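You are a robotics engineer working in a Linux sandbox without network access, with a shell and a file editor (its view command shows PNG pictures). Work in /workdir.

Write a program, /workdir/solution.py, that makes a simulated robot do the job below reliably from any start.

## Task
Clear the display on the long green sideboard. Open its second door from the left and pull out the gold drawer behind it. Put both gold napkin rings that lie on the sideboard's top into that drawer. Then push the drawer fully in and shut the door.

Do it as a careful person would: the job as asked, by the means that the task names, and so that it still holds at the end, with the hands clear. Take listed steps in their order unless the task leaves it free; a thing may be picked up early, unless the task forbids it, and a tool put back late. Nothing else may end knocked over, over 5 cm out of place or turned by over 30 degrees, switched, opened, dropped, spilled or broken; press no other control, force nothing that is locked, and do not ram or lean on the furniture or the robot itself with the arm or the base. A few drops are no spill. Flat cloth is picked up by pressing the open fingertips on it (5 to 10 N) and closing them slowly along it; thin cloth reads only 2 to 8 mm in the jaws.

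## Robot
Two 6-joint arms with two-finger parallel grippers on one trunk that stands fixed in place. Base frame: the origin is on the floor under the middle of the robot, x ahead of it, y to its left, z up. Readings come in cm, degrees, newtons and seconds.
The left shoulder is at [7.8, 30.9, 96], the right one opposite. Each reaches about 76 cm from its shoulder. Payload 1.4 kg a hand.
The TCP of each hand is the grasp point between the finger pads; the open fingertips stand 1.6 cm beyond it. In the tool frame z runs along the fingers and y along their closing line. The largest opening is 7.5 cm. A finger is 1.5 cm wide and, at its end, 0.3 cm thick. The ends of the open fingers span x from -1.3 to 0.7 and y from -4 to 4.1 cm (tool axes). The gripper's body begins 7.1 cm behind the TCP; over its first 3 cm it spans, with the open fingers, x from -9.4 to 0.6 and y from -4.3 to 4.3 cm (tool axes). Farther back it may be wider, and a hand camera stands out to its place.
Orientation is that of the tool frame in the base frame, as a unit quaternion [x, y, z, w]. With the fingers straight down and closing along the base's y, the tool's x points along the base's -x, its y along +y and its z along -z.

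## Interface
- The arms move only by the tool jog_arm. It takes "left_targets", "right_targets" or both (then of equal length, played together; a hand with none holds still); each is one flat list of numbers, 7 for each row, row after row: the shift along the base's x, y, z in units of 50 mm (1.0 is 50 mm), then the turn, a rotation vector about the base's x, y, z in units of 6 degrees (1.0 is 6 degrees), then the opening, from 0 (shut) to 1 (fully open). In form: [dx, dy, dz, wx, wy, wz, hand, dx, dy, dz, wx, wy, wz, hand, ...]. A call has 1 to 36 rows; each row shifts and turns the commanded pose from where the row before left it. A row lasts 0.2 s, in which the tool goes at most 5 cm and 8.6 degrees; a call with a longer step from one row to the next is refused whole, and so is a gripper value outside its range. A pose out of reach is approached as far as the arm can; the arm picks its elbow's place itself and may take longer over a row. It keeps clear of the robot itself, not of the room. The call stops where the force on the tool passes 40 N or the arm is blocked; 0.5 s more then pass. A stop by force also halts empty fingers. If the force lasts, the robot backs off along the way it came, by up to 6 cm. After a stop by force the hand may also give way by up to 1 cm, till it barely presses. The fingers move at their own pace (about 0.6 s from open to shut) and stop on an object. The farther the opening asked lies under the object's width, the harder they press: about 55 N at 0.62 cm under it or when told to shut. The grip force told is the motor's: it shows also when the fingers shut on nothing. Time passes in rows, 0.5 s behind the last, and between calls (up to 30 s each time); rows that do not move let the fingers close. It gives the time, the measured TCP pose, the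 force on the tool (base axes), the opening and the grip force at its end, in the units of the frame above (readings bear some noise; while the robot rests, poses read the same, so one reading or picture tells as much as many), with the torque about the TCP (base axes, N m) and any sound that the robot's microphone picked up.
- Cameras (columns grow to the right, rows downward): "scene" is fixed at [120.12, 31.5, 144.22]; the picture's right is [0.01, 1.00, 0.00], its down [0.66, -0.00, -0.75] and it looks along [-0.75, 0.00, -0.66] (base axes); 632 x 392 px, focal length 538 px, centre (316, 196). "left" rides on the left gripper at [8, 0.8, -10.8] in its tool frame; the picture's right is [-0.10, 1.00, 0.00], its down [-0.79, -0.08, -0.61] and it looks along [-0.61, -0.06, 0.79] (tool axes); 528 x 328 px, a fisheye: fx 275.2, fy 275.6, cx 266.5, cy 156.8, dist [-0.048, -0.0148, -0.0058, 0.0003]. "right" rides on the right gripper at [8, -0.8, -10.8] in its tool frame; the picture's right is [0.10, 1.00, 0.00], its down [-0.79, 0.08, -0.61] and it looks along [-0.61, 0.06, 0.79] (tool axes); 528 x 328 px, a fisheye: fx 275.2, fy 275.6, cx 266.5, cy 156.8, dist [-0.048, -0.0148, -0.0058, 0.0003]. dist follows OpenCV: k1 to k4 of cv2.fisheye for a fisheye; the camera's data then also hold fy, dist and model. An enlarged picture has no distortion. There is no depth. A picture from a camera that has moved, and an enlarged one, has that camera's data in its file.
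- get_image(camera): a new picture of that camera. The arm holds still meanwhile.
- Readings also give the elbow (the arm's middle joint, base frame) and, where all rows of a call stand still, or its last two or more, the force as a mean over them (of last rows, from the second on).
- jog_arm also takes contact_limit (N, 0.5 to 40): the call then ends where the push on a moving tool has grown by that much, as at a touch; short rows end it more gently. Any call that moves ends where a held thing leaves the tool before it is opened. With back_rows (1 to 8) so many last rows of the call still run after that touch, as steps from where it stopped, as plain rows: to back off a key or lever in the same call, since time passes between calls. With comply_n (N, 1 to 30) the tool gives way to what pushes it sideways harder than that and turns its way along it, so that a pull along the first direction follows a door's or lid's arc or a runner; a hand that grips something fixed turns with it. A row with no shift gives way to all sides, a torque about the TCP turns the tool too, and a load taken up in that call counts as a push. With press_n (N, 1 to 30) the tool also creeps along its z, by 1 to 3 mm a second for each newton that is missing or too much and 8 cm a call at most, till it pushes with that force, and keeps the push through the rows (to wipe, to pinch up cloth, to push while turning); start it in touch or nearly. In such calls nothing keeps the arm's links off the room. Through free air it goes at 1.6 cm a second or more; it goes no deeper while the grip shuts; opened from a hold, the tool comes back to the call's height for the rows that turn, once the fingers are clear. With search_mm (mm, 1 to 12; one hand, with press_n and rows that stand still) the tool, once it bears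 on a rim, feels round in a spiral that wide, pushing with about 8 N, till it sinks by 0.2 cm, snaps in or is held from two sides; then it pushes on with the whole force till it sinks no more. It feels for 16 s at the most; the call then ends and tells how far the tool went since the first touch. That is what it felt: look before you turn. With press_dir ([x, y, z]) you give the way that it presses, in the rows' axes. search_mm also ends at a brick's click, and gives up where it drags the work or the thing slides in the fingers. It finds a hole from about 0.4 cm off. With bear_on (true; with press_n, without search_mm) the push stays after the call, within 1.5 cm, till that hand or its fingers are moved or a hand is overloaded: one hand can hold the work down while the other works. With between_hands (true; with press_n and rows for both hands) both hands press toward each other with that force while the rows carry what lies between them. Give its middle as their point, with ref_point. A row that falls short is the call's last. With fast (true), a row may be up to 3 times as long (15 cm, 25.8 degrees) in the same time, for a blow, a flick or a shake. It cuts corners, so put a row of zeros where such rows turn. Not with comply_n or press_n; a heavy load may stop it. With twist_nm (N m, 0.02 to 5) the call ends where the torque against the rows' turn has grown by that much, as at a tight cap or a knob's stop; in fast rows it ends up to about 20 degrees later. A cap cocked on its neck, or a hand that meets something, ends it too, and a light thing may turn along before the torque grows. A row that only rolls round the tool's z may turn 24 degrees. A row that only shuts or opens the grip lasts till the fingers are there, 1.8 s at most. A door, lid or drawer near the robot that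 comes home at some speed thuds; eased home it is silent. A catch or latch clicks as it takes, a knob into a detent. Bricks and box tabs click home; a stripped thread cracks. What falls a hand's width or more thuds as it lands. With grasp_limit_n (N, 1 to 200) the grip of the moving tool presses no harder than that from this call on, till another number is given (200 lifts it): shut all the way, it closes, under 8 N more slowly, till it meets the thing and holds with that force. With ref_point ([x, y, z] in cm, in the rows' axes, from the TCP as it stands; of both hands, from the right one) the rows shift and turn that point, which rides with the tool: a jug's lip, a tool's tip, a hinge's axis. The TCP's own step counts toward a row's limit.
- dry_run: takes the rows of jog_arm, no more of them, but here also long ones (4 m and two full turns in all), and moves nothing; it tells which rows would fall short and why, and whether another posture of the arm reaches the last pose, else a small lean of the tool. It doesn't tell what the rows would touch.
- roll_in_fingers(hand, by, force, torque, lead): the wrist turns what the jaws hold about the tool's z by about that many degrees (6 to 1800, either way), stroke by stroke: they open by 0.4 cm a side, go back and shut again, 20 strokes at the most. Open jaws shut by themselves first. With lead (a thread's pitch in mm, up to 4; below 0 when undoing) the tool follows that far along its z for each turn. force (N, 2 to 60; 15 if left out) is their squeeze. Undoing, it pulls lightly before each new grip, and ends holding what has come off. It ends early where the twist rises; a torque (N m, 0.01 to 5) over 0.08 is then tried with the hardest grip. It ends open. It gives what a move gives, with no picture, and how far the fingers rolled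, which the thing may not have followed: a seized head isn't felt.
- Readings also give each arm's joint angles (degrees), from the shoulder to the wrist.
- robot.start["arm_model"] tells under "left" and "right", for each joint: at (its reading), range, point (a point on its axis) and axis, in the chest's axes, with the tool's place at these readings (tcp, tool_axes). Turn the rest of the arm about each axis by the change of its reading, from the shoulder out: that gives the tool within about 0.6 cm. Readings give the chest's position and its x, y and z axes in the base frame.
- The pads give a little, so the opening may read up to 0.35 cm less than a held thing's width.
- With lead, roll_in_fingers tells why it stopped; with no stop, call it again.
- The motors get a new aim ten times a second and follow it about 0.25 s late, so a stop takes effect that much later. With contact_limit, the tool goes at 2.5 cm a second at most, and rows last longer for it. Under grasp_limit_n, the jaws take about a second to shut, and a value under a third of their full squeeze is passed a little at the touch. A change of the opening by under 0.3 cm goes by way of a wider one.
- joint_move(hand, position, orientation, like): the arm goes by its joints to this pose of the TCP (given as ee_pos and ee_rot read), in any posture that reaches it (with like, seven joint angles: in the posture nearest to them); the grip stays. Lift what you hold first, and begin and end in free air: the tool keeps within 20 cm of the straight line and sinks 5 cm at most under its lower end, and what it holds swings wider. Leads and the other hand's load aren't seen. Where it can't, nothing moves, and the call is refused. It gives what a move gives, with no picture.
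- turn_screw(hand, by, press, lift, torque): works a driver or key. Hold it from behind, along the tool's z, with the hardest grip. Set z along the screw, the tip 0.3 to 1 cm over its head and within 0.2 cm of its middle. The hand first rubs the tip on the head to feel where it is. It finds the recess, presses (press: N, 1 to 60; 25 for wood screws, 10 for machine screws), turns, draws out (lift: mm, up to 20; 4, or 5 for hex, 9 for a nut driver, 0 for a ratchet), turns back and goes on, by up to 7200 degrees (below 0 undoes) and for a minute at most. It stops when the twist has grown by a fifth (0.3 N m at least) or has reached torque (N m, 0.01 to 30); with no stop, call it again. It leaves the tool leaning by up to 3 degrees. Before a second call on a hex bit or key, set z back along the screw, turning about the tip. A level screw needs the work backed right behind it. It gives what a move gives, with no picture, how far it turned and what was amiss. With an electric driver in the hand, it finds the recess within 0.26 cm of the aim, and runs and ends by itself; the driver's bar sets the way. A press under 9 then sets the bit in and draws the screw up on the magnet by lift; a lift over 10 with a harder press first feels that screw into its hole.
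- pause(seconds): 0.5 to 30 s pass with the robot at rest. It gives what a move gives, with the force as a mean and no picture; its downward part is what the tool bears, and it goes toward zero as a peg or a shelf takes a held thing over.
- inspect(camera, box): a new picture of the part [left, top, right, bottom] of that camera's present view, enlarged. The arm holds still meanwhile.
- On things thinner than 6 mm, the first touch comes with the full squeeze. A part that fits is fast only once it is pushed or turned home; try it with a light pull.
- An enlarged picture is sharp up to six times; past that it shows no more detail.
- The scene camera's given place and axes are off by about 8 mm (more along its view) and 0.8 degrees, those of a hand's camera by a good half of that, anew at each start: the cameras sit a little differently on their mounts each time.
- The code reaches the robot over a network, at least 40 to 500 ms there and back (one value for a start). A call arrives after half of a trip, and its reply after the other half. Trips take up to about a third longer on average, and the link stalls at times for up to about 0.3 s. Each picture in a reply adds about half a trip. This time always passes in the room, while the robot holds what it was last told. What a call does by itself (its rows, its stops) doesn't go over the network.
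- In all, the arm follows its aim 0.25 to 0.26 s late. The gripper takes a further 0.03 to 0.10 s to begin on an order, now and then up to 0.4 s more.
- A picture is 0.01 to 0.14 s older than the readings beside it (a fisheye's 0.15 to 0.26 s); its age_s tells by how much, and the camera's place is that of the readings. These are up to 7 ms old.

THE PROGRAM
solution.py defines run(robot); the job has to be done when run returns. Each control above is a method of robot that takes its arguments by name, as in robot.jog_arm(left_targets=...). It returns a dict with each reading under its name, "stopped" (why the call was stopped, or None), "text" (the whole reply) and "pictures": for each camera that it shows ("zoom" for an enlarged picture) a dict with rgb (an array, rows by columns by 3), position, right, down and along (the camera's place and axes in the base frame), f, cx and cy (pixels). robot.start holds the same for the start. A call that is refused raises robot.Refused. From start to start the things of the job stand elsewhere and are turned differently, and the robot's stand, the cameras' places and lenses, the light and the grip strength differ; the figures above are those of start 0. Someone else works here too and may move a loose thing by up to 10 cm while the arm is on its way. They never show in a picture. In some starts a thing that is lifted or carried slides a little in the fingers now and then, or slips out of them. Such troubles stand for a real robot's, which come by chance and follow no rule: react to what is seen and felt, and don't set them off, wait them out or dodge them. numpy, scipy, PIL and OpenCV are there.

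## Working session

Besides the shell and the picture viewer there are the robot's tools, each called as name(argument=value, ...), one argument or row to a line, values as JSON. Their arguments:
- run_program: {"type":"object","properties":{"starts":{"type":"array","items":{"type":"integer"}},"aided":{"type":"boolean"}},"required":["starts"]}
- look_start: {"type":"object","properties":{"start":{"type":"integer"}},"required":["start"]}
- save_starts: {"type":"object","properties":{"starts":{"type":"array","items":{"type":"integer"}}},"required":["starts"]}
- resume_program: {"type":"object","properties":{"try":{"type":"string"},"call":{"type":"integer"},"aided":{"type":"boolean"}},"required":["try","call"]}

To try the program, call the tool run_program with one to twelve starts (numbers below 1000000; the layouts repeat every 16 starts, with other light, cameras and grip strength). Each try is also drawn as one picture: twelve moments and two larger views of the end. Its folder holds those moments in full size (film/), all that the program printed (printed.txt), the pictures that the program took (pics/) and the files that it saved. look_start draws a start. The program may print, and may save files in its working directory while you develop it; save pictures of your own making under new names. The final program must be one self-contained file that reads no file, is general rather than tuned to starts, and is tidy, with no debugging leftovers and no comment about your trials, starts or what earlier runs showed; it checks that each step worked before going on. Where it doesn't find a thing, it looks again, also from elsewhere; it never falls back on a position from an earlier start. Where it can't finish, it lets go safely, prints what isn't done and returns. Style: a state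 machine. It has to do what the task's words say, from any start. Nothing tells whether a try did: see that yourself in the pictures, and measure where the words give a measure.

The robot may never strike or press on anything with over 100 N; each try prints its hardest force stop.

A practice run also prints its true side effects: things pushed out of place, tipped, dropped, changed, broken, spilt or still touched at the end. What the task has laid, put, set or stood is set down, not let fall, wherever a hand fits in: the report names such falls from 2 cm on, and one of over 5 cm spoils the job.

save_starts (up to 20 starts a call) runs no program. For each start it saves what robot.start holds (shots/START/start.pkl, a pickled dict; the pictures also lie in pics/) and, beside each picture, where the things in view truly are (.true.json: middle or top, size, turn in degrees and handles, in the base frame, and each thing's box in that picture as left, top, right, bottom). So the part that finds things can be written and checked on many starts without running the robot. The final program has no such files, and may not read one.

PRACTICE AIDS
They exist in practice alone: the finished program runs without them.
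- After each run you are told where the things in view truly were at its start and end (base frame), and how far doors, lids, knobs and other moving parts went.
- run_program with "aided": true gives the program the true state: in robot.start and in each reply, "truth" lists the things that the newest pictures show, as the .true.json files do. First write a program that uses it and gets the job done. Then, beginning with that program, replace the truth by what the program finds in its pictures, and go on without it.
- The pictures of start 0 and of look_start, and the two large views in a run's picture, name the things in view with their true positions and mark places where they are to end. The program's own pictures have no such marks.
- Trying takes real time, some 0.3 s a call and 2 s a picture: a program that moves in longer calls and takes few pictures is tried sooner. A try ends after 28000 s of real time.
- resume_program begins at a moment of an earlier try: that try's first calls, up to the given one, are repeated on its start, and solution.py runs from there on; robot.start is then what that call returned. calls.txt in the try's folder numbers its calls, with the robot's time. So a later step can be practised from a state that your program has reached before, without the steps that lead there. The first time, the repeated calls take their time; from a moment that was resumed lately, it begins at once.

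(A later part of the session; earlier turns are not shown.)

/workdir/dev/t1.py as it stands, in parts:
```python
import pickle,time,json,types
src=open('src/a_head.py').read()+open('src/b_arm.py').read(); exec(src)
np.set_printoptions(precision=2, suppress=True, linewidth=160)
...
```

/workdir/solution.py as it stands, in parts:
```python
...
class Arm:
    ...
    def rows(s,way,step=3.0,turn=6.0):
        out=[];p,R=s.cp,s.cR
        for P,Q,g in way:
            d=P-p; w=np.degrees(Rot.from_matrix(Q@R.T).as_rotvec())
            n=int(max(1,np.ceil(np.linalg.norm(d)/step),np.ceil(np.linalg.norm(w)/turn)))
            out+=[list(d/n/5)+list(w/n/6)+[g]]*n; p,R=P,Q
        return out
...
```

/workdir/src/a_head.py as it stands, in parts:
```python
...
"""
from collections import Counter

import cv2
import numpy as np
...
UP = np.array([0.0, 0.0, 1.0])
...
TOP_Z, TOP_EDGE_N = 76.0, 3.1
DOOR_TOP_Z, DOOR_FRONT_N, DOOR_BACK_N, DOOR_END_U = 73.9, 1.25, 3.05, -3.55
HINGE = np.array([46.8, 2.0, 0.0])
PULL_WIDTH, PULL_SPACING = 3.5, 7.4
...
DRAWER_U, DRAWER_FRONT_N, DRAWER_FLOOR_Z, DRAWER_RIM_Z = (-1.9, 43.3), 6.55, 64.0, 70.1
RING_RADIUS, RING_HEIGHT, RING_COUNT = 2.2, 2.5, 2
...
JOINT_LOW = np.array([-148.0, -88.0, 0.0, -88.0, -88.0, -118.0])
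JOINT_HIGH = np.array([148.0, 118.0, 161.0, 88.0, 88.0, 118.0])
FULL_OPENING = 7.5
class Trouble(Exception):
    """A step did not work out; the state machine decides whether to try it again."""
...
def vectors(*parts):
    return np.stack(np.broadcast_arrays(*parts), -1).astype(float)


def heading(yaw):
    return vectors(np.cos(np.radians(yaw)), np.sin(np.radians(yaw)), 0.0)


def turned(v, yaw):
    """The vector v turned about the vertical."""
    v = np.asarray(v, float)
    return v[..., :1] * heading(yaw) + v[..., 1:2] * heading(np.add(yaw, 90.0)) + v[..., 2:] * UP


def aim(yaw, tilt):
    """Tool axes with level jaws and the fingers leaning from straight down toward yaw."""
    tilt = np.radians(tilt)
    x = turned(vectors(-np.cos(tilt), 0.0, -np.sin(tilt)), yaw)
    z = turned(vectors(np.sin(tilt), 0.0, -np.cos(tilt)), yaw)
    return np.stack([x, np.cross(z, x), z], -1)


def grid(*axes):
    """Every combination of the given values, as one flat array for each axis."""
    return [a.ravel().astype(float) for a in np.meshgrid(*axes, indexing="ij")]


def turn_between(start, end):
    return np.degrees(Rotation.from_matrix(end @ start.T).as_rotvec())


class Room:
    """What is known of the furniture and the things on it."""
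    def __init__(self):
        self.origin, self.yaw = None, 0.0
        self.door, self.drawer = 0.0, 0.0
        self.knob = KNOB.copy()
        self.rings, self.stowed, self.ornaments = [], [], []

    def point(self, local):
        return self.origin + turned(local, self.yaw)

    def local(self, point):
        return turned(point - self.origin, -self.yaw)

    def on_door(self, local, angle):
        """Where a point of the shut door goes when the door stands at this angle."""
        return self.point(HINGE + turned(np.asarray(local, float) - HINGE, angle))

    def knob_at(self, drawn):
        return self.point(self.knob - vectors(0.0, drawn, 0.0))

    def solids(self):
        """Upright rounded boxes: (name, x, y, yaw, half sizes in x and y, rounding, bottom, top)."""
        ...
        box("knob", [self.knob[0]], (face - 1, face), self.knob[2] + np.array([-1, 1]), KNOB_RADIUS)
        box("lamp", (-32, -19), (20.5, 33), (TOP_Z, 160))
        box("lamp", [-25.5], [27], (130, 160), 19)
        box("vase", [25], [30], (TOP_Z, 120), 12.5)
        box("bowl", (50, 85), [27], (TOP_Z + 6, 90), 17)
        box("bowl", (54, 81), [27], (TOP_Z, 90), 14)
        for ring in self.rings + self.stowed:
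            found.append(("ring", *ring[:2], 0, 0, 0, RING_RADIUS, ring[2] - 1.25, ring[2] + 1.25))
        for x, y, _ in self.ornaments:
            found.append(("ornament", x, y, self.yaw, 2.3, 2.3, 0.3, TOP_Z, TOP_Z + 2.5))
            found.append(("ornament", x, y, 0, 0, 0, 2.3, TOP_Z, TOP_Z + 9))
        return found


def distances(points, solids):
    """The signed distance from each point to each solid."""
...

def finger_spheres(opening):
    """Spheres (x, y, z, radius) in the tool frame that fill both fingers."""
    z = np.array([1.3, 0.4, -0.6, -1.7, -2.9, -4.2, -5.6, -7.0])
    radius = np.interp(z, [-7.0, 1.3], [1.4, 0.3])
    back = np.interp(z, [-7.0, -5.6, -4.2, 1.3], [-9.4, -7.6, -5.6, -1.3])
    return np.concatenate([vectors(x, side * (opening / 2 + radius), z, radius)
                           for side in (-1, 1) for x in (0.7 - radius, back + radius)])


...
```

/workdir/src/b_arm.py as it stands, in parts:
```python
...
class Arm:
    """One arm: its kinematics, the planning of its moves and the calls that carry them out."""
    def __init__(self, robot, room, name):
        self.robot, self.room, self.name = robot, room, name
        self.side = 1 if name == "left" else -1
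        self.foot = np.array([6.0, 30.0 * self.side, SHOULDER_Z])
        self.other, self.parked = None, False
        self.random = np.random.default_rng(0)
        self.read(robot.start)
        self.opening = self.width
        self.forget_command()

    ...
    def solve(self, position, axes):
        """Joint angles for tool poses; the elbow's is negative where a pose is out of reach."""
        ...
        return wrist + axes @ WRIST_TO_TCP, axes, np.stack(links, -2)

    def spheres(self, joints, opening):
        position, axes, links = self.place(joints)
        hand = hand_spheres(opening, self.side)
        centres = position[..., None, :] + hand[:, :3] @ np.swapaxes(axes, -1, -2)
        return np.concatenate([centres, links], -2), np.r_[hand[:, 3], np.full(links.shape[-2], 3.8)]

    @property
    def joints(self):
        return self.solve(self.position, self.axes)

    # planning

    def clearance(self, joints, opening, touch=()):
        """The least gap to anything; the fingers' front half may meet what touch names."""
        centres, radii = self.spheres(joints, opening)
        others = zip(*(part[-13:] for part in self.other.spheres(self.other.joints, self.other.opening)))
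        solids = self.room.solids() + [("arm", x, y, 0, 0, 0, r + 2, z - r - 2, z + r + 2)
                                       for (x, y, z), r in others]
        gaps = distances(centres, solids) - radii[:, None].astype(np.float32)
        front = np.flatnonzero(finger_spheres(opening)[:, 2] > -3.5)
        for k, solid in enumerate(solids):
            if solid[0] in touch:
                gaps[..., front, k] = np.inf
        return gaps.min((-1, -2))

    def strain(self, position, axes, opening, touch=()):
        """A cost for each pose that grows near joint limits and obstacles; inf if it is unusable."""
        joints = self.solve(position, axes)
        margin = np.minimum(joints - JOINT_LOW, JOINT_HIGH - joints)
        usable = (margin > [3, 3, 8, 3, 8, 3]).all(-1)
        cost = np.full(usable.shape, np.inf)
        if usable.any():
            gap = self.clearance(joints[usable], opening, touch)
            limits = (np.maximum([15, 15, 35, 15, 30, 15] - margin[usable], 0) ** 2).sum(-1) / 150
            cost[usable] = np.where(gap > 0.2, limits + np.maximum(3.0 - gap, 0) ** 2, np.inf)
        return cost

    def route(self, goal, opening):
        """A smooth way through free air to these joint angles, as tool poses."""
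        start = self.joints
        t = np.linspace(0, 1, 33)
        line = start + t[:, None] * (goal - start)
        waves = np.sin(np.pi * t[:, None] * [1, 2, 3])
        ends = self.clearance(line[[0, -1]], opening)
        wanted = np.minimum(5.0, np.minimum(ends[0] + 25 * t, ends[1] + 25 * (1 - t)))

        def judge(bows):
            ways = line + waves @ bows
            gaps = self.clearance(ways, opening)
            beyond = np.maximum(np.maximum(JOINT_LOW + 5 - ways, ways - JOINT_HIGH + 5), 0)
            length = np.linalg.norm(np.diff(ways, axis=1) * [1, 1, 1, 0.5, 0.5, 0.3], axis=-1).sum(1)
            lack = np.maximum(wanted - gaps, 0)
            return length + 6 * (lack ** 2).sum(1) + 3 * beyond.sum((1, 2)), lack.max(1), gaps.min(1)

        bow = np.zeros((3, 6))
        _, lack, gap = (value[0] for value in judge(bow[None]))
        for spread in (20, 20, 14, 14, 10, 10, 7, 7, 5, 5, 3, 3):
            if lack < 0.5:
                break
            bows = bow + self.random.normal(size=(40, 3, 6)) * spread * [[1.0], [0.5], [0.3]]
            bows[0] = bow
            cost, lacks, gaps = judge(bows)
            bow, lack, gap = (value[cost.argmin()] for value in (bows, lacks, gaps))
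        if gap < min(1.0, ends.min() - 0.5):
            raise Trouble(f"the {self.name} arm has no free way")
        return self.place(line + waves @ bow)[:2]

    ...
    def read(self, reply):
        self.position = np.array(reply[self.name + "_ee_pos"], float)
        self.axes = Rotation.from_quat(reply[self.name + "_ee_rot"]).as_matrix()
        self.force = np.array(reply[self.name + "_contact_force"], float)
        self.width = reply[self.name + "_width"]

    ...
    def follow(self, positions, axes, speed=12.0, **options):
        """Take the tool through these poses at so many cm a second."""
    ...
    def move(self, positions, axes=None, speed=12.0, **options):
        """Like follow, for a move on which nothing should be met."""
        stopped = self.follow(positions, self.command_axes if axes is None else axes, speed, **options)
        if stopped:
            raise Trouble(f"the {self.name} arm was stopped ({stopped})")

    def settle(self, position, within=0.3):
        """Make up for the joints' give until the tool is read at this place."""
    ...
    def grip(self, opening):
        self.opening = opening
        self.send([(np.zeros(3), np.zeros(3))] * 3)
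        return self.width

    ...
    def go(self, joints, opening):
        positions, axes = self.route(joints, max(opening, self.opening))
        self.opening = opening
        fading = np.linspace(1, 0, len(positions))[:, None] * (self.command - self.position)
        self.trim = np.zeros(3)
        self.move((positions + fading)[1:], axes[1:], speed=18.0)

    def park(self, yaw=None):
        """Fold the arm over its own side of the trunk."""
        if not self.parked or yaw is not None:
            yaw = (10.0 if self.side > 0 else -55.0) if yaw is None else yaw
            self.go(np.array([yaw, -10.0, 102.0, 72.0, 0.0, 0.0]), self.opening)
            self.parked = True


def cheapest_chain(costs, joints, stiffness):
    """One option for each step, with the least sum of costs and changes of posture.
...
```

```bash
cd /workdir; python3 - <<'EOF'
s=open('src/b_arm.py').read()
s=s.replace('''    def clearance(self, joints, opening, touch=()):
        """The least gap to anything; the fingers' front half may meet what touch names."""
        centres, radii = self.spheres(joints, opening)
        others = zip(*(part[-13:] for part in self.other.spheres(self.other.joints, self.other.opening)))
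''','''    def clearance(self, joints, opening, other_joints, touch=()):
        """The least gap to anything; the fingers' front half may meet what touch names."""
        centres, radii = self.spheres(joints, opening)
        others = zip(*(part[-13:] for part in self.other.spheres(other_joints, 0.0)))
''')
s=s.replace("gap = self.clearance(joints[usable], opening, touch)","gap = self.clearance(joints[usable], opening, self.other.home, touch)")
s=s.replace("ends = self.clearance(line[[0, -1]], opening)","ends = self.clearance(line[[0, -1]], opening, self.other.joints)")
s=s.replace("gaps = self.clearance(ways, opening)","gaps = self.clearance(ways, opening, self.other.joints)")
s=s.replace('''        self.other, self.parked = None, False
''','''        self.home = np.array([10.0 if self.side > 0 else -55.0, -10.0, 102.0, 72.0, 0.0, 0.0])
        self.other, self.parked = None, False
''')
s=s.replace('''    def park(self, yaw=None):
        """Fold the arm over its own side of the trunk."""
        if not self.parked or yaw is not None:
            yaw = (10.0 if self.side > 0 else -55.0) if yaw is None else yaw
            self.go(np.array([yaw, -10.0, 102.0, 72.0, 0.0, 0.0]), self.opening)
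            self.parked = True
''','''    def park(self):
        """Fold the arm over its own side of the trunk."""
        if not self.parked:
            self.go(self.home, self.opening)
            self.parked = True
''')
s=s.replace('''    @property
    def joints(self):
        return self.solve(self.position, self.axes)
''','''    @property
    def joints(self):
        return self.solve(self.position, self.axes)

    def bearing(self, point):
        offset = point - self.foot
        return np.degrees(np.arctan2(offset[..., 1], offset[..., 0]))
''')
open('src/b_arm.py','w').write(s)
s=open('src/a_head.py').read()
s=s.replace("self.rings, self.stowed, self.ornaments = [], [], []","self.rings, self.ornaments = [], []          # on the top, in the base frame\n        self.stowed, self.coasters = [], []          # in the drawer as it stands open")
s=s.replace("""        for x, y, _ in self.ornaments:""","""        for x, y, _ in self.coasters:
            found.append(("coaster", x, y, 0, 0, 0, 4.8, DRAWER_FLOOR_Z, DRAWER_FLOOR_Z + 0.8))
        for x, y, _ in self.ornaments:""")
s=s.replace("""def turn_between(""","""@contextmanager
def supposing(thing, **values):
    \"\"\"Give some attributes other values while a move is planned.\"\"\"
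    before = {name: getattr(thing, name) for name in values}
    vars(thing).update(values)
    try:
        yield
    finally:
        vars(thing).update(before)


def turn_between(""").replace("from collections import Counter\n","from collections import Counter\nfrom contextlib import contextmanager\n")
open('src/a_head.py','w').write(s)
EOF
cat > src/d_job.py <<'EOF'


# ---------------------------------------------------------------- the job

class Job:
    """The state machine. Each state is a method that gives the name of the next state."""

    TRIES = {"find_rings": 14, "pick_ring": 12, "stow_ring": 8, "swing_door_open": 6, "shut_door": 7}

    def __init__(self, robot):
        self.robot, self.room = robot, Room()
        self.arms = [Arm(robot, self.room, name) for name in ("left", "right")]
        self.arms[0].other, self.arms[1].other = self.arms[::-1]
        self.eyes = Eyes(robot, self.room, self.arms)
        self.busy = self.arms[0]
        self.held = None

    def run(self):
        state, visits = "find_sideboard", Counter()
        while state != "done":
            visits[state] += 1
            if visits[state] > self.TRIES.get(state, 4):
                print("not done:", state)
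                break
            try:
                state = getattr(self, state)()
            except Trouble as trouble:
                print(f"{state}: {trouble}")
                self.back_off()
        for arm in self.arms:
            arm.park()

    def back_off(self):
        arm = self.busy
        if arm.width > 0.5:
            arm.grip(min(arm.width + 2.0, FULL_OPENING))
        arm.follow([arm.position - 3 * arm.axes[:, 2], arm.position - 5 * arm.axes[:, 2] + 3 * UP], arm.axes, 6.0)

    def find_sideboard(self):
        for arm in self.arms[::-1]:
            arm.park()
        self.eyes.find_front()
        self.eyes.survey_top()
        return "pull_door_ajar"

    # the door

    def pull_pose(self, angle, tilt):
        """The tool with its fingers beside the pull and their backs at the door's face."""
        axes = aim(self.room.yaw + 90 + angle, tilt)
        corner = self.room.on_door([0.0, DOOR_FRONT_N - 0.15, DOOR_TOP_Z - 0.8], angle)
        return corner - axes @ [-1.3, 0.0, 1.6], axes

    def pull_door_ajar(self):
        room, tilts, plans = self.room, np.arange(33.0, 60.0, 4.0), []
        for arm in self.arms:
            position, axes = self.pull_pose(0.0, tilts)
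            cost = arm.strain(position - 9 * axes[..., 2], axes, 6.0) + np.abs(tilts - 38) / 5
            for angle in (0.0, 8.0, 15.0, 19.0, 23.0):
                with supposing(room, door=angle):
                    cost = cost + arm.strain(*self.pull_pose(angle, tilts), 4.0, ("door", "pull", "other pull")) / 3
                if angle >= 15:
                    plans.append((cost.min() + (23 - angle), arm, tilts[cost.argmin()], angle))
        cost, arm, tilt, angle = min(plans, key=lambda plan: plan[0])
        if not np.isfinite(cost):
            raise Trouble("the door's pull is out of reach")
        self.busy = arm
        position, axes = self.pull_pose(0.0, tilt)
        arm.travel(position - 9 * axes[:, 2], axes, 6.0)
        self.eyes.measure_pulls(arm)
        position, axes = self.pull_pose(0.0, tilt)
        arm.move(position - 3.5 * axes[:, 2], axes, 6.0)
        arm.settle(position - 3.5 * axes[:, 2])
        self.eyes.measure_pulls(arm)
        position, axes = self.pull_pose(0.0, tilt)
        arm.move(position - 1.2 * axes[:, 2], axes, 4.0)
        arm.settle(position - 1.2 * axes[:, 2])
        arm.follow(position, axes, 2.5, contact_limit=15)
        if abs(arm.grip(0.0) - PULL_WIDTH) > 0.5:
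            raise Trouble("the fingers missed the door's pull")
        for angles in np.array_split(np.arange(1.0, angle + 1), [3]):
            arm.follow(*self.pull_pose(angles, tilt), 4.0)
        held = abs(arm.width - PULL_WIDTH) < 0.6
        arm.grip(5.5)
        arm.move([arm.position - 3 * arm.axes[:, 2], arm.position - 4 * arm.axes[:, 2] + 5 * UP], speed=6.0)
        room.door = angle if held else 0.0
        self.eyes.measure_door(arm)
        if room.door < 10:
            raise Trouble("the door did not come along")
        return "swing_door_open"

    def pushing_poses(self, arm, angle, way):
        """Tool poses, with their costs, in which the shut fingers touch the door at this angle.

        Way is 1 for its inner face, to open it, and -1 for its outer face, to shut it.
        """
        room = self.room
        radius, swing, tilt, dip = grid([24, 30, 36, 41], np.arange(-60, 61, 15),
                                        [5, 15, 25, 35, 45, 53, 60, 66, 71], [3.0, 1.6, 0.5])
        spot = room.on_door(vectors(HINGE[0] - radius, DOOR_BACK_N if way > 0 else DOOR_FRONT_N, 0.0), angle)
        push = heading(room.yaw + angle - 90 * way)
        axes = aim(arm.bearing(spot) + swing, tilt)
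        fingers = finger_spheres(0.0, 0.25)
        offsets = fingers[:, :3] @ np.swapaxes(axes, -1, -2)
        lows, leads = offsets[..., 2] - fingers[:, 3], offsets @ push + fingers[:, 3]
        lows -= (lowest := lows.min(1))[:, None]

        def lead(depth):
            return np.where(lows < depth[:, None], leads, -np.inf).max(1)

        position = spot - lead(dip)[:, None] * push + (DOOR_TOP_Z - dip - lowest)[:, None] * UP
        with supposing(room, door=angle):
            cost = arm.strain(position, axes, 0.0, ("door",))
        cost += 1.5 * (lead(dip + 1) - lead(dip)) + 1.5 * (3 - dip) ** 2 + (41 - radius) / 12 + (swing / 50) ** 2
        return position, axes, cost

    def plan_push(self, arm, angles, way):
        """The best way for this arm to push the door through as many of the angles as it can."""
        steps = [self.pushing_poses(arm, angle, way) for angle in angles]
        position, axes, cost = steps[0]
        cost += arm.strain(position + 5 * UP, axes, 0.0, ("door",))
        chain, total = cheapest_chain([step[2] for step in steps], [arm.solve(*step[:2]) for step in steps], 0.012)
        return (np.array([step[0][k] for step, k in zip(steps, chain)]),
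                np.array([step[1][k] for step, k in zip(steps, chain)]), total)

    def widest_opening(self):
        """The door is opened only as far as a hand can fetch it back from."""
        for angle in np.arange(90.0, 76.0, -1.0):
            if any(np.isfinite(self.pushing_poses(arm, angle + 1.5, -1)[2]).any() for arm in self.arms):
                break
        return angle

    def push_door(self, goal, way):
        """Swing the door toward the goal with the fingertips; gives the arm that did it."""
        room, plans = self.room, []
        count = max(2, int(abs(goal - room.door) / 4.5) + 1)
        for arm in self.arms:
            for margin in (6.0, 3.0, 1.0, -1.0):
                angles = np.linspace(room.door - way * margin, goal, count + 1)
                positions, axes, cost = self.plan_push(arm, angles, way)
                if len(positions) > 1:
                    reached = angles[len(positions) - 1]
                    plans.append((cost + 12 * abs(goal - reached) - 8 * margin, arm, positions, axes, reached))
                    break
        if not plans:
            raise Trouble("the door is out of reach")
        _, arm, positions, axes, reached = min(plans, key=lambda plan: plan[0])
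        self.busy = arm
        arm.travel(positions[0] + 6 * UP, axes[0], 0.0)
        arm.settle(positions[0] + 6 * UP, 0.5)
        arm.follow(positions[0], axes[0], 2.5, contact_limit=15)
        for first in range(1, len(positions) - 1, 4):
            part = slice(first, min(first + 4, len(positions) - 1))
            arm.move(positions[part], axes[part], 4.0)
            arm.trim[2] = np.clip(arm.trim[2] + 0.7 * (positions[part][-1] - arm.position)[2], -2, 2)
        push = heading(room.yaw + reached - 90 * way)
        arm.follow(positions[-1] + (1.5 * push if reached == 0 else 0), axes[-1], 2.0, contact_limit=18)
        room.door = reached
        arm.move([arm.position - 2 * push, arm.position - 2.5 * push + 7 * UP], speed=6.0)
        return arm

    def swing_door_open(self):
        goal = self.widest_opening()
        self.eyes.measure_door(self.push_door(goal, 1))
        return "pull_drawer" if self.room.door > goal - 4 else "swing_door_open"

    def shut_door(self):
        arm = self.push_door(0.0, -1)
        self.eyes.measure_door(arm)
        return "done" if self.room.door < 0.7 else "shut_door"

    # the drawer

    def knob_pose(self, drawn, axes):
        """The tool with the knob's head between the ends of its pads."""
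        return self.room.knob_at(drawn) - axes @ [-0.3, 0.0, 0.5]

    def pull_drawer(self):
        room, plans = self.room, []
        travel = np.clip(4.5 + 2.7 * np.tan(np.radians(min(room.door, 88.0))), 19.0, 24.0)
        stops = np.linspace(room.drawer, travel, 7)
        swing, tilt = grid(np.arange(-40, 41, 5), np.arange(55, 86, 5))
        axes = aim(room.yaw + 90 + swing, tilt)
        for arm in self.arms:
            costs = []
            for drawn in stops:
                with supposing(room, drawer=drawn):
                    costs.append(arm.strain(self.knob_pose(drawn, axes), axes, 3.0, ("knob", "drawer", "carcass"))
                                 + (swing / 25) ** 2)
            costs[0] += arm.strain(self.knob_pose(stops[0], axes) - 9 * axes[..., 2], axes, 4.5)
            costs[0] += np.where(abs(swing) > 20, np.inf, (swing / 10) ** 2 + ((tilt - 75) / 8) ** 2)
            joints = [arm.solve(self.knob_pose(drawn, axes), axes) for drawn in stops]
            chain, cost = cheapest_chain(costs, joints, 0.03)
            if len(chain) == len(stops):
                plans.append((cost, arm, axes[chain]))
        if not plans:
            raise Trouble("the drawer's knob is out of reach")
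        _, arm, axes = min(plans, key=lambda plan: plan[0])
        self.busy, ahead = arm, axes[0][:, 2]
        arm.travel(self.knob_pose(stops[0], axes[0]) - 9 * ahead, axes[0], 4.5)
        self.eyes.measure_knob(arm)
        arm.move(self.knob_pose(stops[0], axes[0]) - 3.5 * ahead, axes[0], 6.0)
        arm.settle(self.knob_pose(stops[0], axes[0]) - 3.5 * ahead)
        self.eyes.measure_knob(arm)
        position = self.knob_pose(stops[0], axes[0])
        arm.move(position - 1.2 * ahead, axes[0], 4.0)
        arm.settle(position - 1.2 * ahead)
        arm.follow(position + 0.3 * ahead, axes[0], 2.5, contact_limit=15)
        if not 0.6 < arm.grip(0.0) < 2.4:
            raise Trouble("the fingers missed the knob")
        start = room.local(arm.position)[1]
        arm.follow(self.knob_pose(stops, axes)[1:], axes[1:], 4.0)
        held = arm.width > 0.5
        room.drawer += start - room.local(arm.position)[1]
        arm.grip(4.0)
        away = arm.position - 3 * arm.axes[:, 2]
        arm.move([away, away + 8 * UP], speed=6.0)
        self.eyes.measure_drawer(arm)
        if not held or room.drawer < travel - 4:
            raise Trouble("the drawer did not come out")
        return "find_rings"

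    def push_drawer(self):
        room, plans = self.room, []
        room.stowed, room.coasters = [], []
        stops = np.linspace(room.drawer + 3, 0.0, 8)
        aside, swing, tilt = grid([-10, -6, 6, 10], np.arange(-45, 46, 15), np.arange(45, 86, 10))
        axes = aim(room.yaw + 90 + swing, tilt)

        def pose(drawn):
            return room.point(vectors(room.knob[0] + aside, DRAWER_FRONT_N - drawn, room.knob[2] - 0.6)) \
                - axes @ [-0.5, 0.0, 1.7]

        for arm in self.arms:
            costs = []
            for drawn in stops:
                with supposing(room, drawer=min(drawn, room.drawer)):
                    costs.append(arm.strain(pose(drawn), axes, 0.0, ("drawer", "drawer floor", "carcass"))
                                 + (swing / 30) ** 2 + ((tilt - 75) / 20) ** 2)
            costs[0] += arm.strain(pose(stops[0]) + 7 * UP, axes, 0.0)
            for choice in np.unique(aside):
                chain, cost = cheapest_chain([np.where(aside == choice, c, np.inf) for c in costs],
                                             [arm.solve(pose(drawn), axes) for drawn in stops], 0.02)
                if len(chain) == len(stops):
                    plans.append((cost, arm, np.array([pose(d)[k] for d, k in zip(stops, chain)]), axes[chain]))
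        if not plans:
            raise Trouble("the drawer's front is out of reach")
        _, arm, positions, axes = min(plans, key=lambda plan: plan[0])
        self.busy, inward = arm, heading(room.yaw + 90)
        arm.travel(positions[0] + 7 * UP, axes[0], 0.0)
        arm.move(positions[0], axes[0], 5.0)
        arm.settle(positions[0], 0.5)
        arm.move(positions[1:-1], axes[1:-1], 3.5)
        arm.trim[2] += positions[-2, 2] - arm.position[2]
        arm.follow([positions[-1], positions[-1] + 2.5 * inward], axes[-1], 2.0, contact_limit=20)
        room.drawer = 0.0
        arm.move([arm.position - 7 * inward, arm.position - 10 * inward + 6 * UP], speed=8.0)
        self.eyes.measure_drawer(arm)
        return "shut_door" if room.drawer < 0.6 else "push_drawer"

    # the rings

    def find_rings(self):
        self.eyes.survey_top()
        return "pick_ring" if self.room.rings and len(self.room.stowed) < RING_COUNT else "push_drawer"

    @staticmethod
    def ring_pose(ring, floor, axes):
        """The tool with its pads on both sides of a ring and their ends just over the floor."""
        height = floor + 0.55 - 1.3 * axes[..., 2, 2] - 1.0 * axes[..., 2, 0]
        return vectors(ring[..., 0], ring[..., 1], height) - axes @ [-0.3, 0.0, 0.3]

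    def plan_pick(self, ring, arms):
        room, plans = self.room, []
        swing, tilt = grid(np.arange(-60, 61, 10), np.arange(15, 71, 4))
        for arm in arms:
            axes = aim(arm.bearing(ring) + swing, tilt)
            position = self.ring_pose(ring, TOP_Z, axes)
            with supposing(room, rings=[other for other in room.rings if other is not ring]):
                cost = (arm.strain(position, axes, 7.0, ("top",)) + arm.strain(position + 4 * UP, axes, 5.0) / 2
                        + arm.strain(position - 6 * axes[..., 2] + 2 * UP, axes, 7.0) / 2)
            cost += ((tilt - 30) / 14) ** 2 + (swing / 40) ** 2
            plans.append((cost.min(), arm, axes[cost.argmin()]))
        return min(plans, key=lambda plan: plan[0])

    def pick_ring(self):
        room = self.room
        plans = [self.plan_pick(ring, self.arms) + (k,) for k, ring in enumerate(room.rings)]
        cost, arm, axes, k = min(plans, key=lambda plan: plan[0])
        if not np.isfinite(cost):
            raise Trouble("a ring is out of reach")
        self.busy = arm
        arm.travel(self.ring_pose(room.rings[k], TOP_Z, axes) - 6 * axes[:, 2] + 2 * UP, axes, 7.0)
        ring = self.eyes.measure_ring(arm, room.rings.pop(k))
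        position = self.ring_pose(ring, TOP_Z, axes)
        arm.move(position - 2.5 * axes[:, 2] + UP, axes, 6.0)
        arm.settle(position - 2.5 * axes[:, 2] + UP)
        ring = self.eyes.measure_ring(arm, ring)
        position = self.ring_pose(ring, TOP_Z, axes)
        arm.follow(position + 0.2 * UP, axes, 2.5, contact_limit=15)
        arm.settle(position, 0.35)
        if not 2.0 < arm.grip(0.0) < 5.3:
            self.back_off()
            return "find_rings"
        self.held = arm.axes.T @ (ring - arm.position), arm.axes.T @ UP
        return "stow_ring"

    def stow_ring(self):
        room, arm, (centre, upright) = self.room, self.busy, self.held
        face = DRAWER_FRONT_N - room.drawer
        gripped = np.degrees(np.arccos(-arm.axes[2, 2]))
        u, depth, swing, less = grid(np.arange(11, 31, 2.5), np.arange(5, 14, 1.5), np.arange(-60, 61, 15), [0, 10, 20, 30])
        spots = room.point(vectors(u, face + depth, DRAWER_FLOOR_Z + RING_HEIGHT / 2 + 2.0 * np.sin(np.radians(less))))
        axes = aim(arm.bearing(spots) + swing, gripped - less)
        positions = spots - axes @ centre
        above = positions + (TOP_Z + 4 - DRAWER_FLOOR_Z) * UP
        cost = arm.strain(positions + 0.4 * UP, axes, 6.0, ("drawer floor",))
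        cost += (arm.strain(above, axes, 5.0) + arm.strain((positions + above) / 2, axes, 5.0)) / 2
        gaps = distances(spots, [s for s in room.solids() if s[0] in ("ring", "coaster", "drawer", "top")]).min(1)
        cost += np.where(gaps > RING_RADIUS + 0.6, np.maximum(6.0 - gaps, 0) ** 2, np.inf)
        cost += (less / 8) ** 2 + (swing / 40) ** 2 + np.linalg.norm(above - arm.position, axis=1) / 15
        k = cost.argmin()
        if not np.isfinite(cost[k]):
            raise Trouble("no free place in the drawer is in reach")
        start = arm.position + 4 * UP
        u, n, z = room.local(start)
        way = np.array([start, room.point([np.clip(u, 6.0, 35.0), np.clip(n, 6.0, 12.0), z]), above[k]])
        share = np.r_[0, np.cumsum(np.linalg.norm(np.diff(way, axis=0), axis=1))]
        turns = Rotation.from_rotvec(np.outer(share / share[-1], np.radians(turn_between(arm.axes, axes[k]))))
        arm.follow(start, arm.axes, 5.0)
        if arm.width > 1.5:
            arm.follow(np.vstack([way[1:], positions[k] + 2 * UP]),
                       np.concatenate([turns.as_matrix()[1:] @ arm.command_axes, axes[k][None]]), 9.0)
        if arm.width > 1.5:
            arm.settle(positions[k] + 2 * UP, 0.5)
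            arm.follow(positions[k] - 0.4 * UP, axes[k], 2.0, contact_limit=10)
            arm.grip(arm.width + 1.6)
            room.stowed.append(spots[k])
            arm.move(above[k], axes[k], 8.0)
        self.held = None
        self.eyes.survey_drawer(arm)
        return "find_rings"


def run(robot):
    Job(robot).run()
EOF
python3 - <<'EOF'
s=open('src/a_head.py').read()
s=s.replace('''def finger_spheres(opening):''','''def finger_spheres(opening, spacing=1.18):''').replace("z = np.array([1.3, 0.4, -0.6, -1.7, -2.9, -4.2, -5.6, -7.0])","z = np.arange(1.3, -7.0, -spacing)")
open('src/a_head.py','w').write(s)
EOF
cat > dev/w_log.py <<'EOF'

# ======== dev wrapper: logging
import pickle as _pk, time as _tm, traceback as _tb
np.set_printoptions(precision=2, suppress=True, linewidth=200)
class _Spy:
    def __init__(s,r): s._r=r; s.start=r.start; s.Refused=getattr(r,'Refused',Exception); s.truth={}; s.last=r.start; s.n=0; s.label=''; s.take(r.start)
    def take(s,o):
        if 'left_ee_pos' in o: s.last=o
        for t in o.get('truth',[]) or []:
            s.truth.setdefault(t['name'],[])
        names={t['name'] for t in o.get('truth',[]) or []}
        for n in names: s.truth[n]=[t for t in o['truth'] if t['name']==n]
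    def __getattr__(s,k):
        f=getattr(s._r,k)
        def g(**kw):
            o=f(**kw); s.n+=1; s.take(o)
            if k=='jog_arm':
                a='left' if 'left_targets' in kw else 'right'
                ex=[l for l in o['text'].split('\n') if not l.startswith(('left_','right_','time','chest','left joints','right joints','stops so far'))]
                s.pending=(o,a,len(kw[a+'_targets'])//7,ex)
            if k in('get_image','inspect'):
                for c,p in o['pictures'].items():
                    d={kk:v for kk,v in p.items() if kk!='rgb'}
                    _pk.dump(dict(pic=d,png=cv2.imencode('.png',p['rgb'])[1],cam=kw['camera'],label=s.label,truth=o.get('truth'),alltruth=dict(s.truth),state={kk:v for kk,v in s.last.items() if kk not in('pictures','truth','text')},
                        room={kk:v for kk,v in vars(_J.room).items()}),open(f'v{s.n:03d}_{s.label}.pkl','wb'))
            return o
        return g
_send=Arm.send
def _send2(s,rows,**kw):
    st=_send(s,rows,**kw); o,a,n,ex=s.robot.pending; r=s.room
    loc=(lambda p:r.local(p)) if r.origin is not None else (lambda p:p)
    print(f"  #{s.robot.n} {o['time']:.1f}s {a[0]} n={len(rows)} at",loc(s.position),'lag',turned(s.position-s.command,-r.yaw),'trim',s.trim,'F',turned(s.force,-r.yaw).round(0),'w',s.width,'q',s.joints.round(0),kw or '',[e[:150] for e in ex] or '')
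    return st
Arm.send=_send2
def _wrap(cls,name):
    f=getattr(cls,name)
    def g(s,*a,**k):
        t=_tm.process_time(); print('==' if cls is Job else ' --',name, f'#{s.robot.n}')
        if cls is Eyes: s.robot.label=name
        try: return f(s,*a,**k)
        finally:
            if cls is Job:
                tr=s.robot.truth; print('   end',name,f'cpu {_tm.process_time()-t:.1f}','door %.1f drawer %.1f'%(s.room.door,s.room.drawer),'true',[tr[n][0]['now'] for n in('second sideboard door','coaster drawer') if n in tr])
    setattr(cls,name,g)
for _n in 'find_sideboard pull_door_ajar swing_door_open pull_drawer find_rings pick_ring stow_ring push_drawer shut_door check_rings check_door'.split():
    if hasattr(Job,_n): _wrap(Job,_n)
for _n in list(vars(Eyes)):
    if _n.startswith(('find_','survey_','measure_')): _wrap(Eyes,_n)
def run(robot):
    global _J
    _J=Job(_Spy(robot))
    try: _J.run()
    except Exception: print(_tb.format_exc())
    print('.'*1500)
EOF
cat > dev/c_truth.py <<'EOF'

class Eyes:
    def __init__(s,robot,room,arms): s.robot,s.room,s.arms=robot,room,arms
    def T(s,n): return s.robot.truth.get(n,[])
    def hand(s,arm,box=None):
        s.robot.pause(seconds=0.5); s.robot.get_image(camera=arm.name)
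        if box: s.robot.inspect(camera=arm.name,box=box)
    def find_front(s):
        s.robot.get_image(camera='scene')
        d=s.T('second sideboard door')[0]; h=np.array(d['handles'][0]);pv=np.array(d['pivot'])
        s.room.yaw=float(np.round(np.degrees(np.arctan2(*(pv-h)[[1,0]]))/45)*45); s.room.origin=h*[1,1,0]
    def survey_top(s):
        s.robot.get_image(camera='scene')
        s.room.rings=[np.array(t['centre']) for t in s.T('napkin ring') if t['centre'][2]>75]
        s.room.ornaments=[np.array(t['centre']) for t in s.T('small marble obelisk')]
        if s.room.drawer>5 and not s.room.rings and len(s.room.stowed)<2:
            for a in s.arms: a.park()
            s.robot.get_image(camera='scene'); s.room.rings=[np.array(t['centre']) for t in s.T('napkin ring') if t['centre'][2]>75]
    def measure_pulls(s,arm): s.hand(arm)
    def measure_door(s,arm):
        s.hand(arm); s.robot.get_image(camera='scene'); s.room.door=s.T('second sideboard door')[0]['now']
    def measure_knob(s,arm): s.hand(arm,[200,30,340,170])
    def measure_drawer(s,arm):
        s.hand(arm); s.robot.get_image(camera='scene'); s.room.drawer=s.T('coaster drawer')[0]['now']
        s.room.coasters=[np.array(t['centre']) for t in s.T('marble coaster')] if s.room.drawer>5 else []
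    def measure_ring(s,arm,ring):
        s.hand(arm); c=[np.array(t['centre']) for t in s.T('napkin ring')]
        return min(c,key=lambda p:np.linalg.norm(p-ring))
    def survey_drawer(s,arm): s.hand(arm)
EOF
cat > dev/mk.sh <<'EOF'
#!/bin/bash
cd /workdir
case $1 in
 truth) cat src/a_head.py src/b_arm.py dev/c_truth.py src/d_job.py dev/w_log.py > solution.py;;
 dev) cat src/a_head.py src/b_arm.py src/c_eyes.py src/d_job.py dev/w_log.py > solution.py;;
 final) cat src/a_head.py src/b_arm.py src/c_eyes.py src/d_job.py > solution.py;;
esac
python3 -c "import ast;ast.parse(open('solution.py').read())"
EOF
chmod +x dev/mk.sh; dev/mk.sh truth
cat > dev/fake.py <<'EOF'
# kinematic dry run of the planners with a perfect fake robot
import pickle,json,sys,time,numpy as np
src=''.join(open(f).read() for f in ['src/a_head.py','src/b_arm.py','src/d_job.py']); exec(src)
np.set_printoptions(precision=1, suppress=True, linewidth=200)
class Fake:
    Refused=RuntimeError
    def __init__(s,st): s.start=st; s.s={k:v for k,v in st.items()}; s.state=''; s.log=[]
    def jog_arm(s,**kw):
        a='left' if 'left_targets' in kw else 'right'; rows=np.reshape(kw[a+'_targets'],(-1,7)); arm=J.arms[a=='right']
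        p=np.array(s.s[a+'_ee_pos']);R=Rotation.from_quat(s.s[a+'_ee_rot']); Q=[]
        for r in rows:
            assert np.linalg.norm(r[:3])<=1 and np.linalg.norm(r[3:6])<=8.6/6
            p=p+5*r[:3];R=Rotation.from_rotvec(np.radians(6*r[3:6]))*R; Q.append(arm.solve(p,R.as_matrix()))
        Q=np.array(Q); m=np.minimum(Q-JOINT_LOW,JOINT_HIGH-Q).min(0)
        if (m<[1,1,5,1,1,1]).any(): print('     !! margin',s.state,a,m)
        w=rows[-1,6]*7.5
        if w==0: w={'pull_door_ajar':3.4,'pull_drawer':1.7,'pick_ring':4.3,'stow_ring':4.3}.get(s.state,0)
        s.s[a+'_ee_pos']=p;s.s[a+'_ee_rot']=R.as_quat();s.s[a+'_width']=w; s.log.append((a,Q[-1],R.as_matrix()))
        return dict(s.s,stopped=None,text='')
class Eyes:
    def __init__(s,robot,room,arms): s.room=room; s.first=True
    def find_front(s): s.room.origin=ORG*[1,1,0]; s.room.yaw=YAW
    def survey_top(s):
        if s.first: s.room.rings=list(RINGS); s.room.ornaments=list(ORN); s.first=False
    def measure_ring(s,arm,ring,*a): return ring
    def measure_drawer(s,arm):
        s.room.coasters=[s.room.point([u,17.8-s.room.drawer,64.4]) for u in (4.8,36.6)] if s.room.drawer>5 else []
    def __getattr__(s,k): return lambda *a:None
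def wrap(n):
    f=getattr(Job,n)
    def g(s):
        s.robot.state=n; t=time.time(); s.robot.log=[]
        try: return f(s)
        finally:
            L=s.robot.log
            if L and n!='find_sideboard': print(f'  {n:16s}',L[-1][0],f'{time.time()-t:.1f}s door {s.room.door:.0f} drawer {s.room.drawer:.0f} tilts',[int(np.degrees(np.arccos(-l[2][2,2]))) for l in L][-9:],'elbow min %.0f'%min(l[1][2] for l in L))
    setattr(Job,n,g)
for n in 'find_sideboard pull_door_ajar swing_door_open pull_drawer find_rings pick_ring stow_ring push_drawer shut_door'.split(): wrap(n)
for k in map(int,sys.argv[1:]):
    st=pickle.load(open(f'shots/{k}/start.pkl','rb')); T={}
    for c in ['scene','left','right']:
        for t in json.load(open(f'shots/{k}/pics/000_{c}.true.json'))['things']: T[(t['name'],tuple(t['centre']))]=t
    d=[t for t in T.values() if 'second' in t['name']][0]; ORG=np.array(d['handles'][0]); YAW=float(np.round(np.degrees(np.arctan2(*(np.array(d['pivot'])-ORG)[[1,0]]))/45)*45)
    RINGS=[np.array(t['centre']) for t in T.values() if 'ring' in t['name']]; ORN=[np.array(t['centre']) for t in T.values() if 'obel' in t['name']]
    print('start',k); J=Job(Fake(st)); J.run()
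EOF
python3 dev/fake.py 0 3 10 13
```

```text
start 0
  pull_door_ajar   left 0.1s door 23 drawer 0 tilts [37, 37, 37, 37, 37, 36, 36, 36, 36] elbow min 84
  swing_door_open  left 1.9s door 82 drawer 0 tilts [15, 14, 14, 25, 45, 53, 60, 60] elbow min 43
  pull_drawer      left 0.6s door 82 drawer 24 tilts [85, 85, 85, 85, 85, 85, 85, 85] elbow min 50
  pick_ring        left 0.2s door 82 drawer 24 tilts [31, 31, 31, 31] elbow min 84
  stow_ring        left 0.3s door 82 drawer 24 tilts [31, 31, 31, 31, 31] elbow min 76
  pick_ring        left 0.1s door 82 drawer 24 tilts [31, 31, 31, 31] elbow min 77
  stow_ring        left 0.3s door 82 drawer 24 tilts [31, 31, 31, 31, 31] elbow min 32
  push_drawer      left 0.2s door 82 drawer 0 tilts [85, 85, 85, 85, 85] elbow min 38
  shut_door        left 3.9s door 0 drawer 0 tilts [71, 71, 35, 15, 15, 15, 15, 25, 25] elbow min 21
start 3
  pull_door_ajar   right 0.0s door 23 drawer 0 tilts [37, 36, 36, 36, 36, 37, 36, 36, 36] elbow min 65
  swing_door_open  right 2.3s door 90 drawer 0 tilts [15, 14, 4, 4, 4, 14, 15, 15] elbow min 57
  pull_drawer      right 0.2s door 90 drawer 24 tilts [80, 80, 80, 80, 80, 55, 55, 55] elbow min 66
  pick_ring        left 0.1s door 90 drawer 24 tilts [2, 31, 30, 30, 30] elbow min 93
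  stow_ring        left 0.2s door 90 drawer 24 tilts [30, 30, 30, 30, 30] elbow min 74
  pick_ring        left 0.0s door 90 drawer 24 tilts [39, 38, 38, 38] elbow min 62
  stow_ring        left 0.2s door 90 drawer 24 tilts [38, 38, 38, 38, 38] elbow min 56
  push_drawer      right 0.2s door 90 drawer 0 tilts [2, 65, 65, 65, 75, 75] elbow min 45
  shut_door        right 4.2s door 0 drawer 0 tilts [15, 15, 4, 4, 4, 15, 45, 53, 53] elbow min 64
start 10
  pull_door_ajar   left 0.1s door 23 drawer 0 tilts [37, 37, 37, 37, 37, 36, 37, 37, 37] elbow min 56
  swing_door_open  left 2.3s door 90 drawer 0 tilts [25, 25, 14, 15, 25, 35, 35, 35] elbow min 52
  pull_drawer      right 0.2s door 90 drawer 24 tilts [2, 80, 79, 79, 79, 79, 54, 54, 54] elbow min 26
  pick_ring        left 0.1s door 90 drawer 24 tilts [2, 67, 67, 67, 67] elbow min 23
  stow_ring        left 0.3s door 90 drawer 24 tilts [67, 57, 57, 57, 57] elbow min 25
pick_ring: a ring is out of reach
pick_ring: a ring is out of reach
pick_ring: a ring is out of reach
pick_ring: a ring is out of reach
pick_ring: a ring is out of reach
pick_ring: a ring is out of reach
pick_ring: a ring is out of reach
     !! margin pick_ring left [ 75.1  89.4  -6.4 -31.7  34.7  57.3]
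pick_ring: a ring is out of reach
     !! margin pick_ring left [ 75.1  89.4  -6.4 -31.7  34.7  57.3]
     !! margin pick_ring left [ 67.2  89.7 -53.1 -91.6  32.1  44.4]
pick_ring: a ring is out of reach
     !! margin pick_ring left [ 67.2  92.  -53.1 -91.6  32.1  44.4]
     !! margin pick_ring left [  58.9   92.1 -107.  -159.2   31.    29.6]
pick_ring: a ring is out of reach
     !! margin pick_ring left [  58.9   93.3 -107.  -159.2   31.    29.6]
     !! margin pick_ring left [  50.7   93.1 -165.7 -231.    31.    14.6]
pick_ring: a ring is out of reach
     !! margin pick_ring left [  50.7   93.9 -165.7 -231.    31.7   14.6]
     !! margin pick_ring left [  42.7   93.4 -228.4 -304.9   32.1    1.2]
not done: pick_ring
     !! margin pick_ring left [  13.6  -16.3 -189.8 -266.6   34.4  -27.7]
     !! margin pick_ring left [  -8.    45.    -0.2 -164.4   51.   -19.2]
start 13
  pull_door_ajar   left 0.0s door 23 drawer 0 tilts [37, 37, 37, 37, 37, 36, 37, 37, 37] elbow min 90
  swing_door_open  left 1.7s door 90 drawer 0 tilts [15, 15, 15, 25, 53, 66, 71, 71] elbow min 34
  pull_drawer      left 0.4s door 90 drawer 24 tilts [85, 85, 85, 85, 85, 85, 85, 85] elbow min 59
  pick_ring        left 0.1s door 90 drawer 24 tilts [47, 47, 47, 47] elbow min 35
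  stow_ring        left 0.3s door 90 drawer 24 tilts [47, 47, 47, 47, 47] elbow min 33
  pick_ring        left 0.0s door 90 drawer 24 tilts [51, 51, 51, 51] elbow min 35
  stow_ring        left 0.3s door 90 drawer 24 tilts [51, 41, 41, 41, 41] elbow min 33
  push_drawer      left 0.2s door 90 drawer 0 tilts [85, 85, 85, 85, 85] elbow min 27
  shut_door        right 4.3s door 0 drawer 0 tilts [15, 14, 4, 4, 14, 35, 60, 66, 66] elbow min 16
```

```bash
cd /workdir; sed -i 's/4.5 + 2.7 \* np.tan/4.5 + 2.3 * np.tan/' src/d_job.py; dev/mk.sh truth
```

```text
(no output)
```

run_program(
  starts=[0,3],
  aided=true,
)

```text
start 0: the program ran to its end; ended at 267 s after 141 calls; force stops 0; side effects: none; picture: runs/007_start0/film.png
truly, at the start (base frame, cm): second sideboard door middle [57.3, 61.7, 48.4], turned to 0.0 degrees (shut 0.0, open 100.0); napkin ring middle [34.4, 69.8, 77.2], turned -10.0 degrees; napkin ring middle [27.8, 76.1, 77.2], turned 69.0 degrees; small marble obelisk middle [19.3, 82.0, 80.5], turned 0.0 degrees
truly, at the end (base frame, cm): second sideboard door middle [57.3, 61.6, 48.4], turned to 0.0 degrees (shut 0.0, open 100.0); coaster drawer middle [55.9, 84.8, 64.8], slid to -0.0 (shut 0.0, open 28.0)
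truly, parts that move: second sideboard door turns from 0 (shut) to 100 (open) degrees: 0 at the start, 0 to 82.3 on the way, 0 at the end; first sideboard door turns from 0 (shut) to 108 (open) degrees: 0 at the start, 0 to 0 on the way, 0 at the end; coaster drawer slides from 0 (shut) to 280 (open) mm: 0 at the start, 0 to 192.4 on the way, -0 at the end; left lamp price tag turns from -2 (shut) to 150 (open) degrees: -0 at the start, -0 to -0 on the way, -0 at the end; napkin drawer slides from 0 (shut) to 280 (open) mm: 0 at the start, 0 to 0 on the way, 0 at the end
. 43. 30.  1. -2.]  
  #133 249.9s l n=21 at [ 13.8 -22.9  72.7] lag [-0.1  -0.32  0.04] trim [0.  0.  0.1] F [ 4.  0. -1.] w 0.0 q [ 8. 50. 79. 23.  1. -2.]  
  #134 253.9s l n=17 at [  7.75 -11.12  72.73] lag [ 0.03 -0.47  0.17] trim [ 0.  0. -0.] F [ 1. -0. -1.] w 0.0 q [26. 46. 88. 18.  1. -3.]  
  #135 256.1s l n=8 at [ 6.45 -4.76 73.34] lag [ 0.25 -0.23  0.9 ] trim [ 0.    0.   -0.12] F [-4. -3.  2.] w 0.0 q [34. 48. 82. 21.  1. -3.]  
  #136 260.2s l n=18 at [10.83 -0.05 72.72] lag [ 0.03 -0.62  0.84] trim [ 0.    0.   -0.67] F [-3. -3.  1.] w 0.0 q [36. 54. 73. 14.  1. -2.] {'contact_limit': 18} ['heard: click']
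  #137 262.6s l n=9 at [10.62 -3.08 78.61] lag [-0.21 -0.53 -0.44] trim [ 0.    0.   -0.67] F [-0.  1. -2.] w 0.0 q [33. 43. 77. 21.  2. -4.]  
 -- measure_door #137
   end shut_door cpu 1.8 door 0.0 drawer -0.0 true [0.0, -0.0]
  #141 266.5s l n=11 at [ -9.82 -26.24  97.32] lag [ 0.5  -0.27  0.38] trim [0. 0. 0.] F [2. 1. 1.] w 0.0 q [  9.  -9. 101.  72.   1.  -2.]  
............................................................................................................................................................................................................................................................................................................................................................................................................................................................................................................................................................................................................................................................................................................................................................................................................................................................................................................................................................................................................................................................................................................................................................................................................................................................................................................................................................................................................................................................................................................................................................

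start 3: the program ran to its end; ended at 213 s after 111 calls; force stops 0; side effects: napkin ring tipped; napkin ring was dropped, not set down; napkin ring was let fall 14 cm into its place; picture: runs/007_start3/film.png
truly, at the start (base frame, cm): second sideboard door middle [55.8, 3.1, 48.4], turned to 0.0 degrees (shut 0.0, open 100.0); napkin ring middle [60.4, 14.4, 77.2], turned -127.0 degrees; napkin ring middle [50.3, 17.2, 77.2], turned -36.0 degrees; left lamp price tag middle [43.7, 50.0, 111.6], turned to -0.0 degrees (shut -2.0, open 150.0); left marble lamp middle [39.6, 54.0, 114.3], turned -45.0 degrees; small marble obelisk middle [58.8, 36.1, 80.5], turned -45.0 degrees
truly, at the end (base frame, cm): second sideboard door middle [55.8, 3.1, 48.4], turned to -0.0 degrees (shut 0.0, open 100.0); coaster drawer middle [71.2, 20.4, 64.8], slid to -0.0 (shut 0.0, open 28.0); napkin ring middle [67.6, 12.4, 65.2], turned 172.0 degrees; left marble lamp middle [39.6, 54.0, 114.3], turned -45.0 degrees; small marble obelisk middle [58.8, 36.1, 80.5], turned -45.0 degrees
truly, parts that move: second sideboard door turns from 0 (shut) to 100 (open) degrees: 0 at the start, 0 to 89.4 on the way, -0 at the end; left lamp price tag turns from -2 (shut) to 150 (open) degrees: -0 at the start, -0 to -0 on the way, -0 at the end; first sideboard door turns from 0 (shut) to 108 (open) degrees: 0 at the start, 0 to 0 on the way, 0 at the end; coaster drawer slides from 0 (shut) to 280 (open) mm: 0 at the start, 0 to 232.9 on the way, -0 at the end; napkin drawer slides from 0 (shut) to 280 (open) mm: 0 at the start, 0 to 0 on the way, 0 at the end; left marble lamp knob turns from 0 (shut) to 90 (open) degrees: 90 at the start, 90 to 90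 on the way, 90 at the end
at [ 20.25 -23.63  72.88] lag [-0.01 -0.38  0.3 ] trim [-0.49 -0.16  0.02] F [ 1. -2.  0.] w 0.0 q [ 28.  36. 108.   8.   0.  -3.]  
  #104 197.5s r n=23 at [ 13.41 -13.48  72.65] lag [-0.2  -0.16  0.31] trim [-0.49 -0.16 -0.2 ] F [-0. -2.  2.] w 0.0 q [41. 43. 95.  3.  0. -1.]  
  #105 201.4s r n=17 at [ 6.19 -4.48 72.61] lag [0.26 0.06 0.48] trim [-0.49 -0.16 -0.28] F [ 0. -6.  2.] w 0.0 q [ 50.  51.  91. -20.  -1.   0.]  ['heard: click']
  #106 204.6s r n=13 at [ 5.69 -0.08 72.17] lag [ 0.13 -0.41  0.29] trim [-0.49 -0.16 -0.42] F [  1. -13.   7.] w 0.0 q [ 50.  58.  83. -26.  -1.   0.] {'contact_limit': 18} 
  #107 206.9s r n=9 at [ 5.69 -2.73 78.5 ] lag [ 0.23  0.31 -0.25] trim [-0.49 -0.16 -0.42] F [-1.  3. -3.] w 0.0 q [ 50.  44.  94. -25.  -1.   0.]  
 -- measure_door #107
   end shut_door cpu 4.6 door -0.0 drawer -0.0 true [-0.0, -0.0]
  #111 213.3s r n=23 at [ 29.44 -59.52  97.13] lag [0.38 0.09 0.19] trim [0. 0. 0.] F [-1.  2. -0.] w 0.0 q [-54. -10. 101.  72.  -0.   0.]  
..............................................................................................................................................................................................................................................................................................................................................................................................................................................................................................................................................................................................................................................................................................................................................................................................................................................................................................................................................................................................................................................................................................................................................................................................................................................................................................................................................................................................................................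..............................................................................................................................
```

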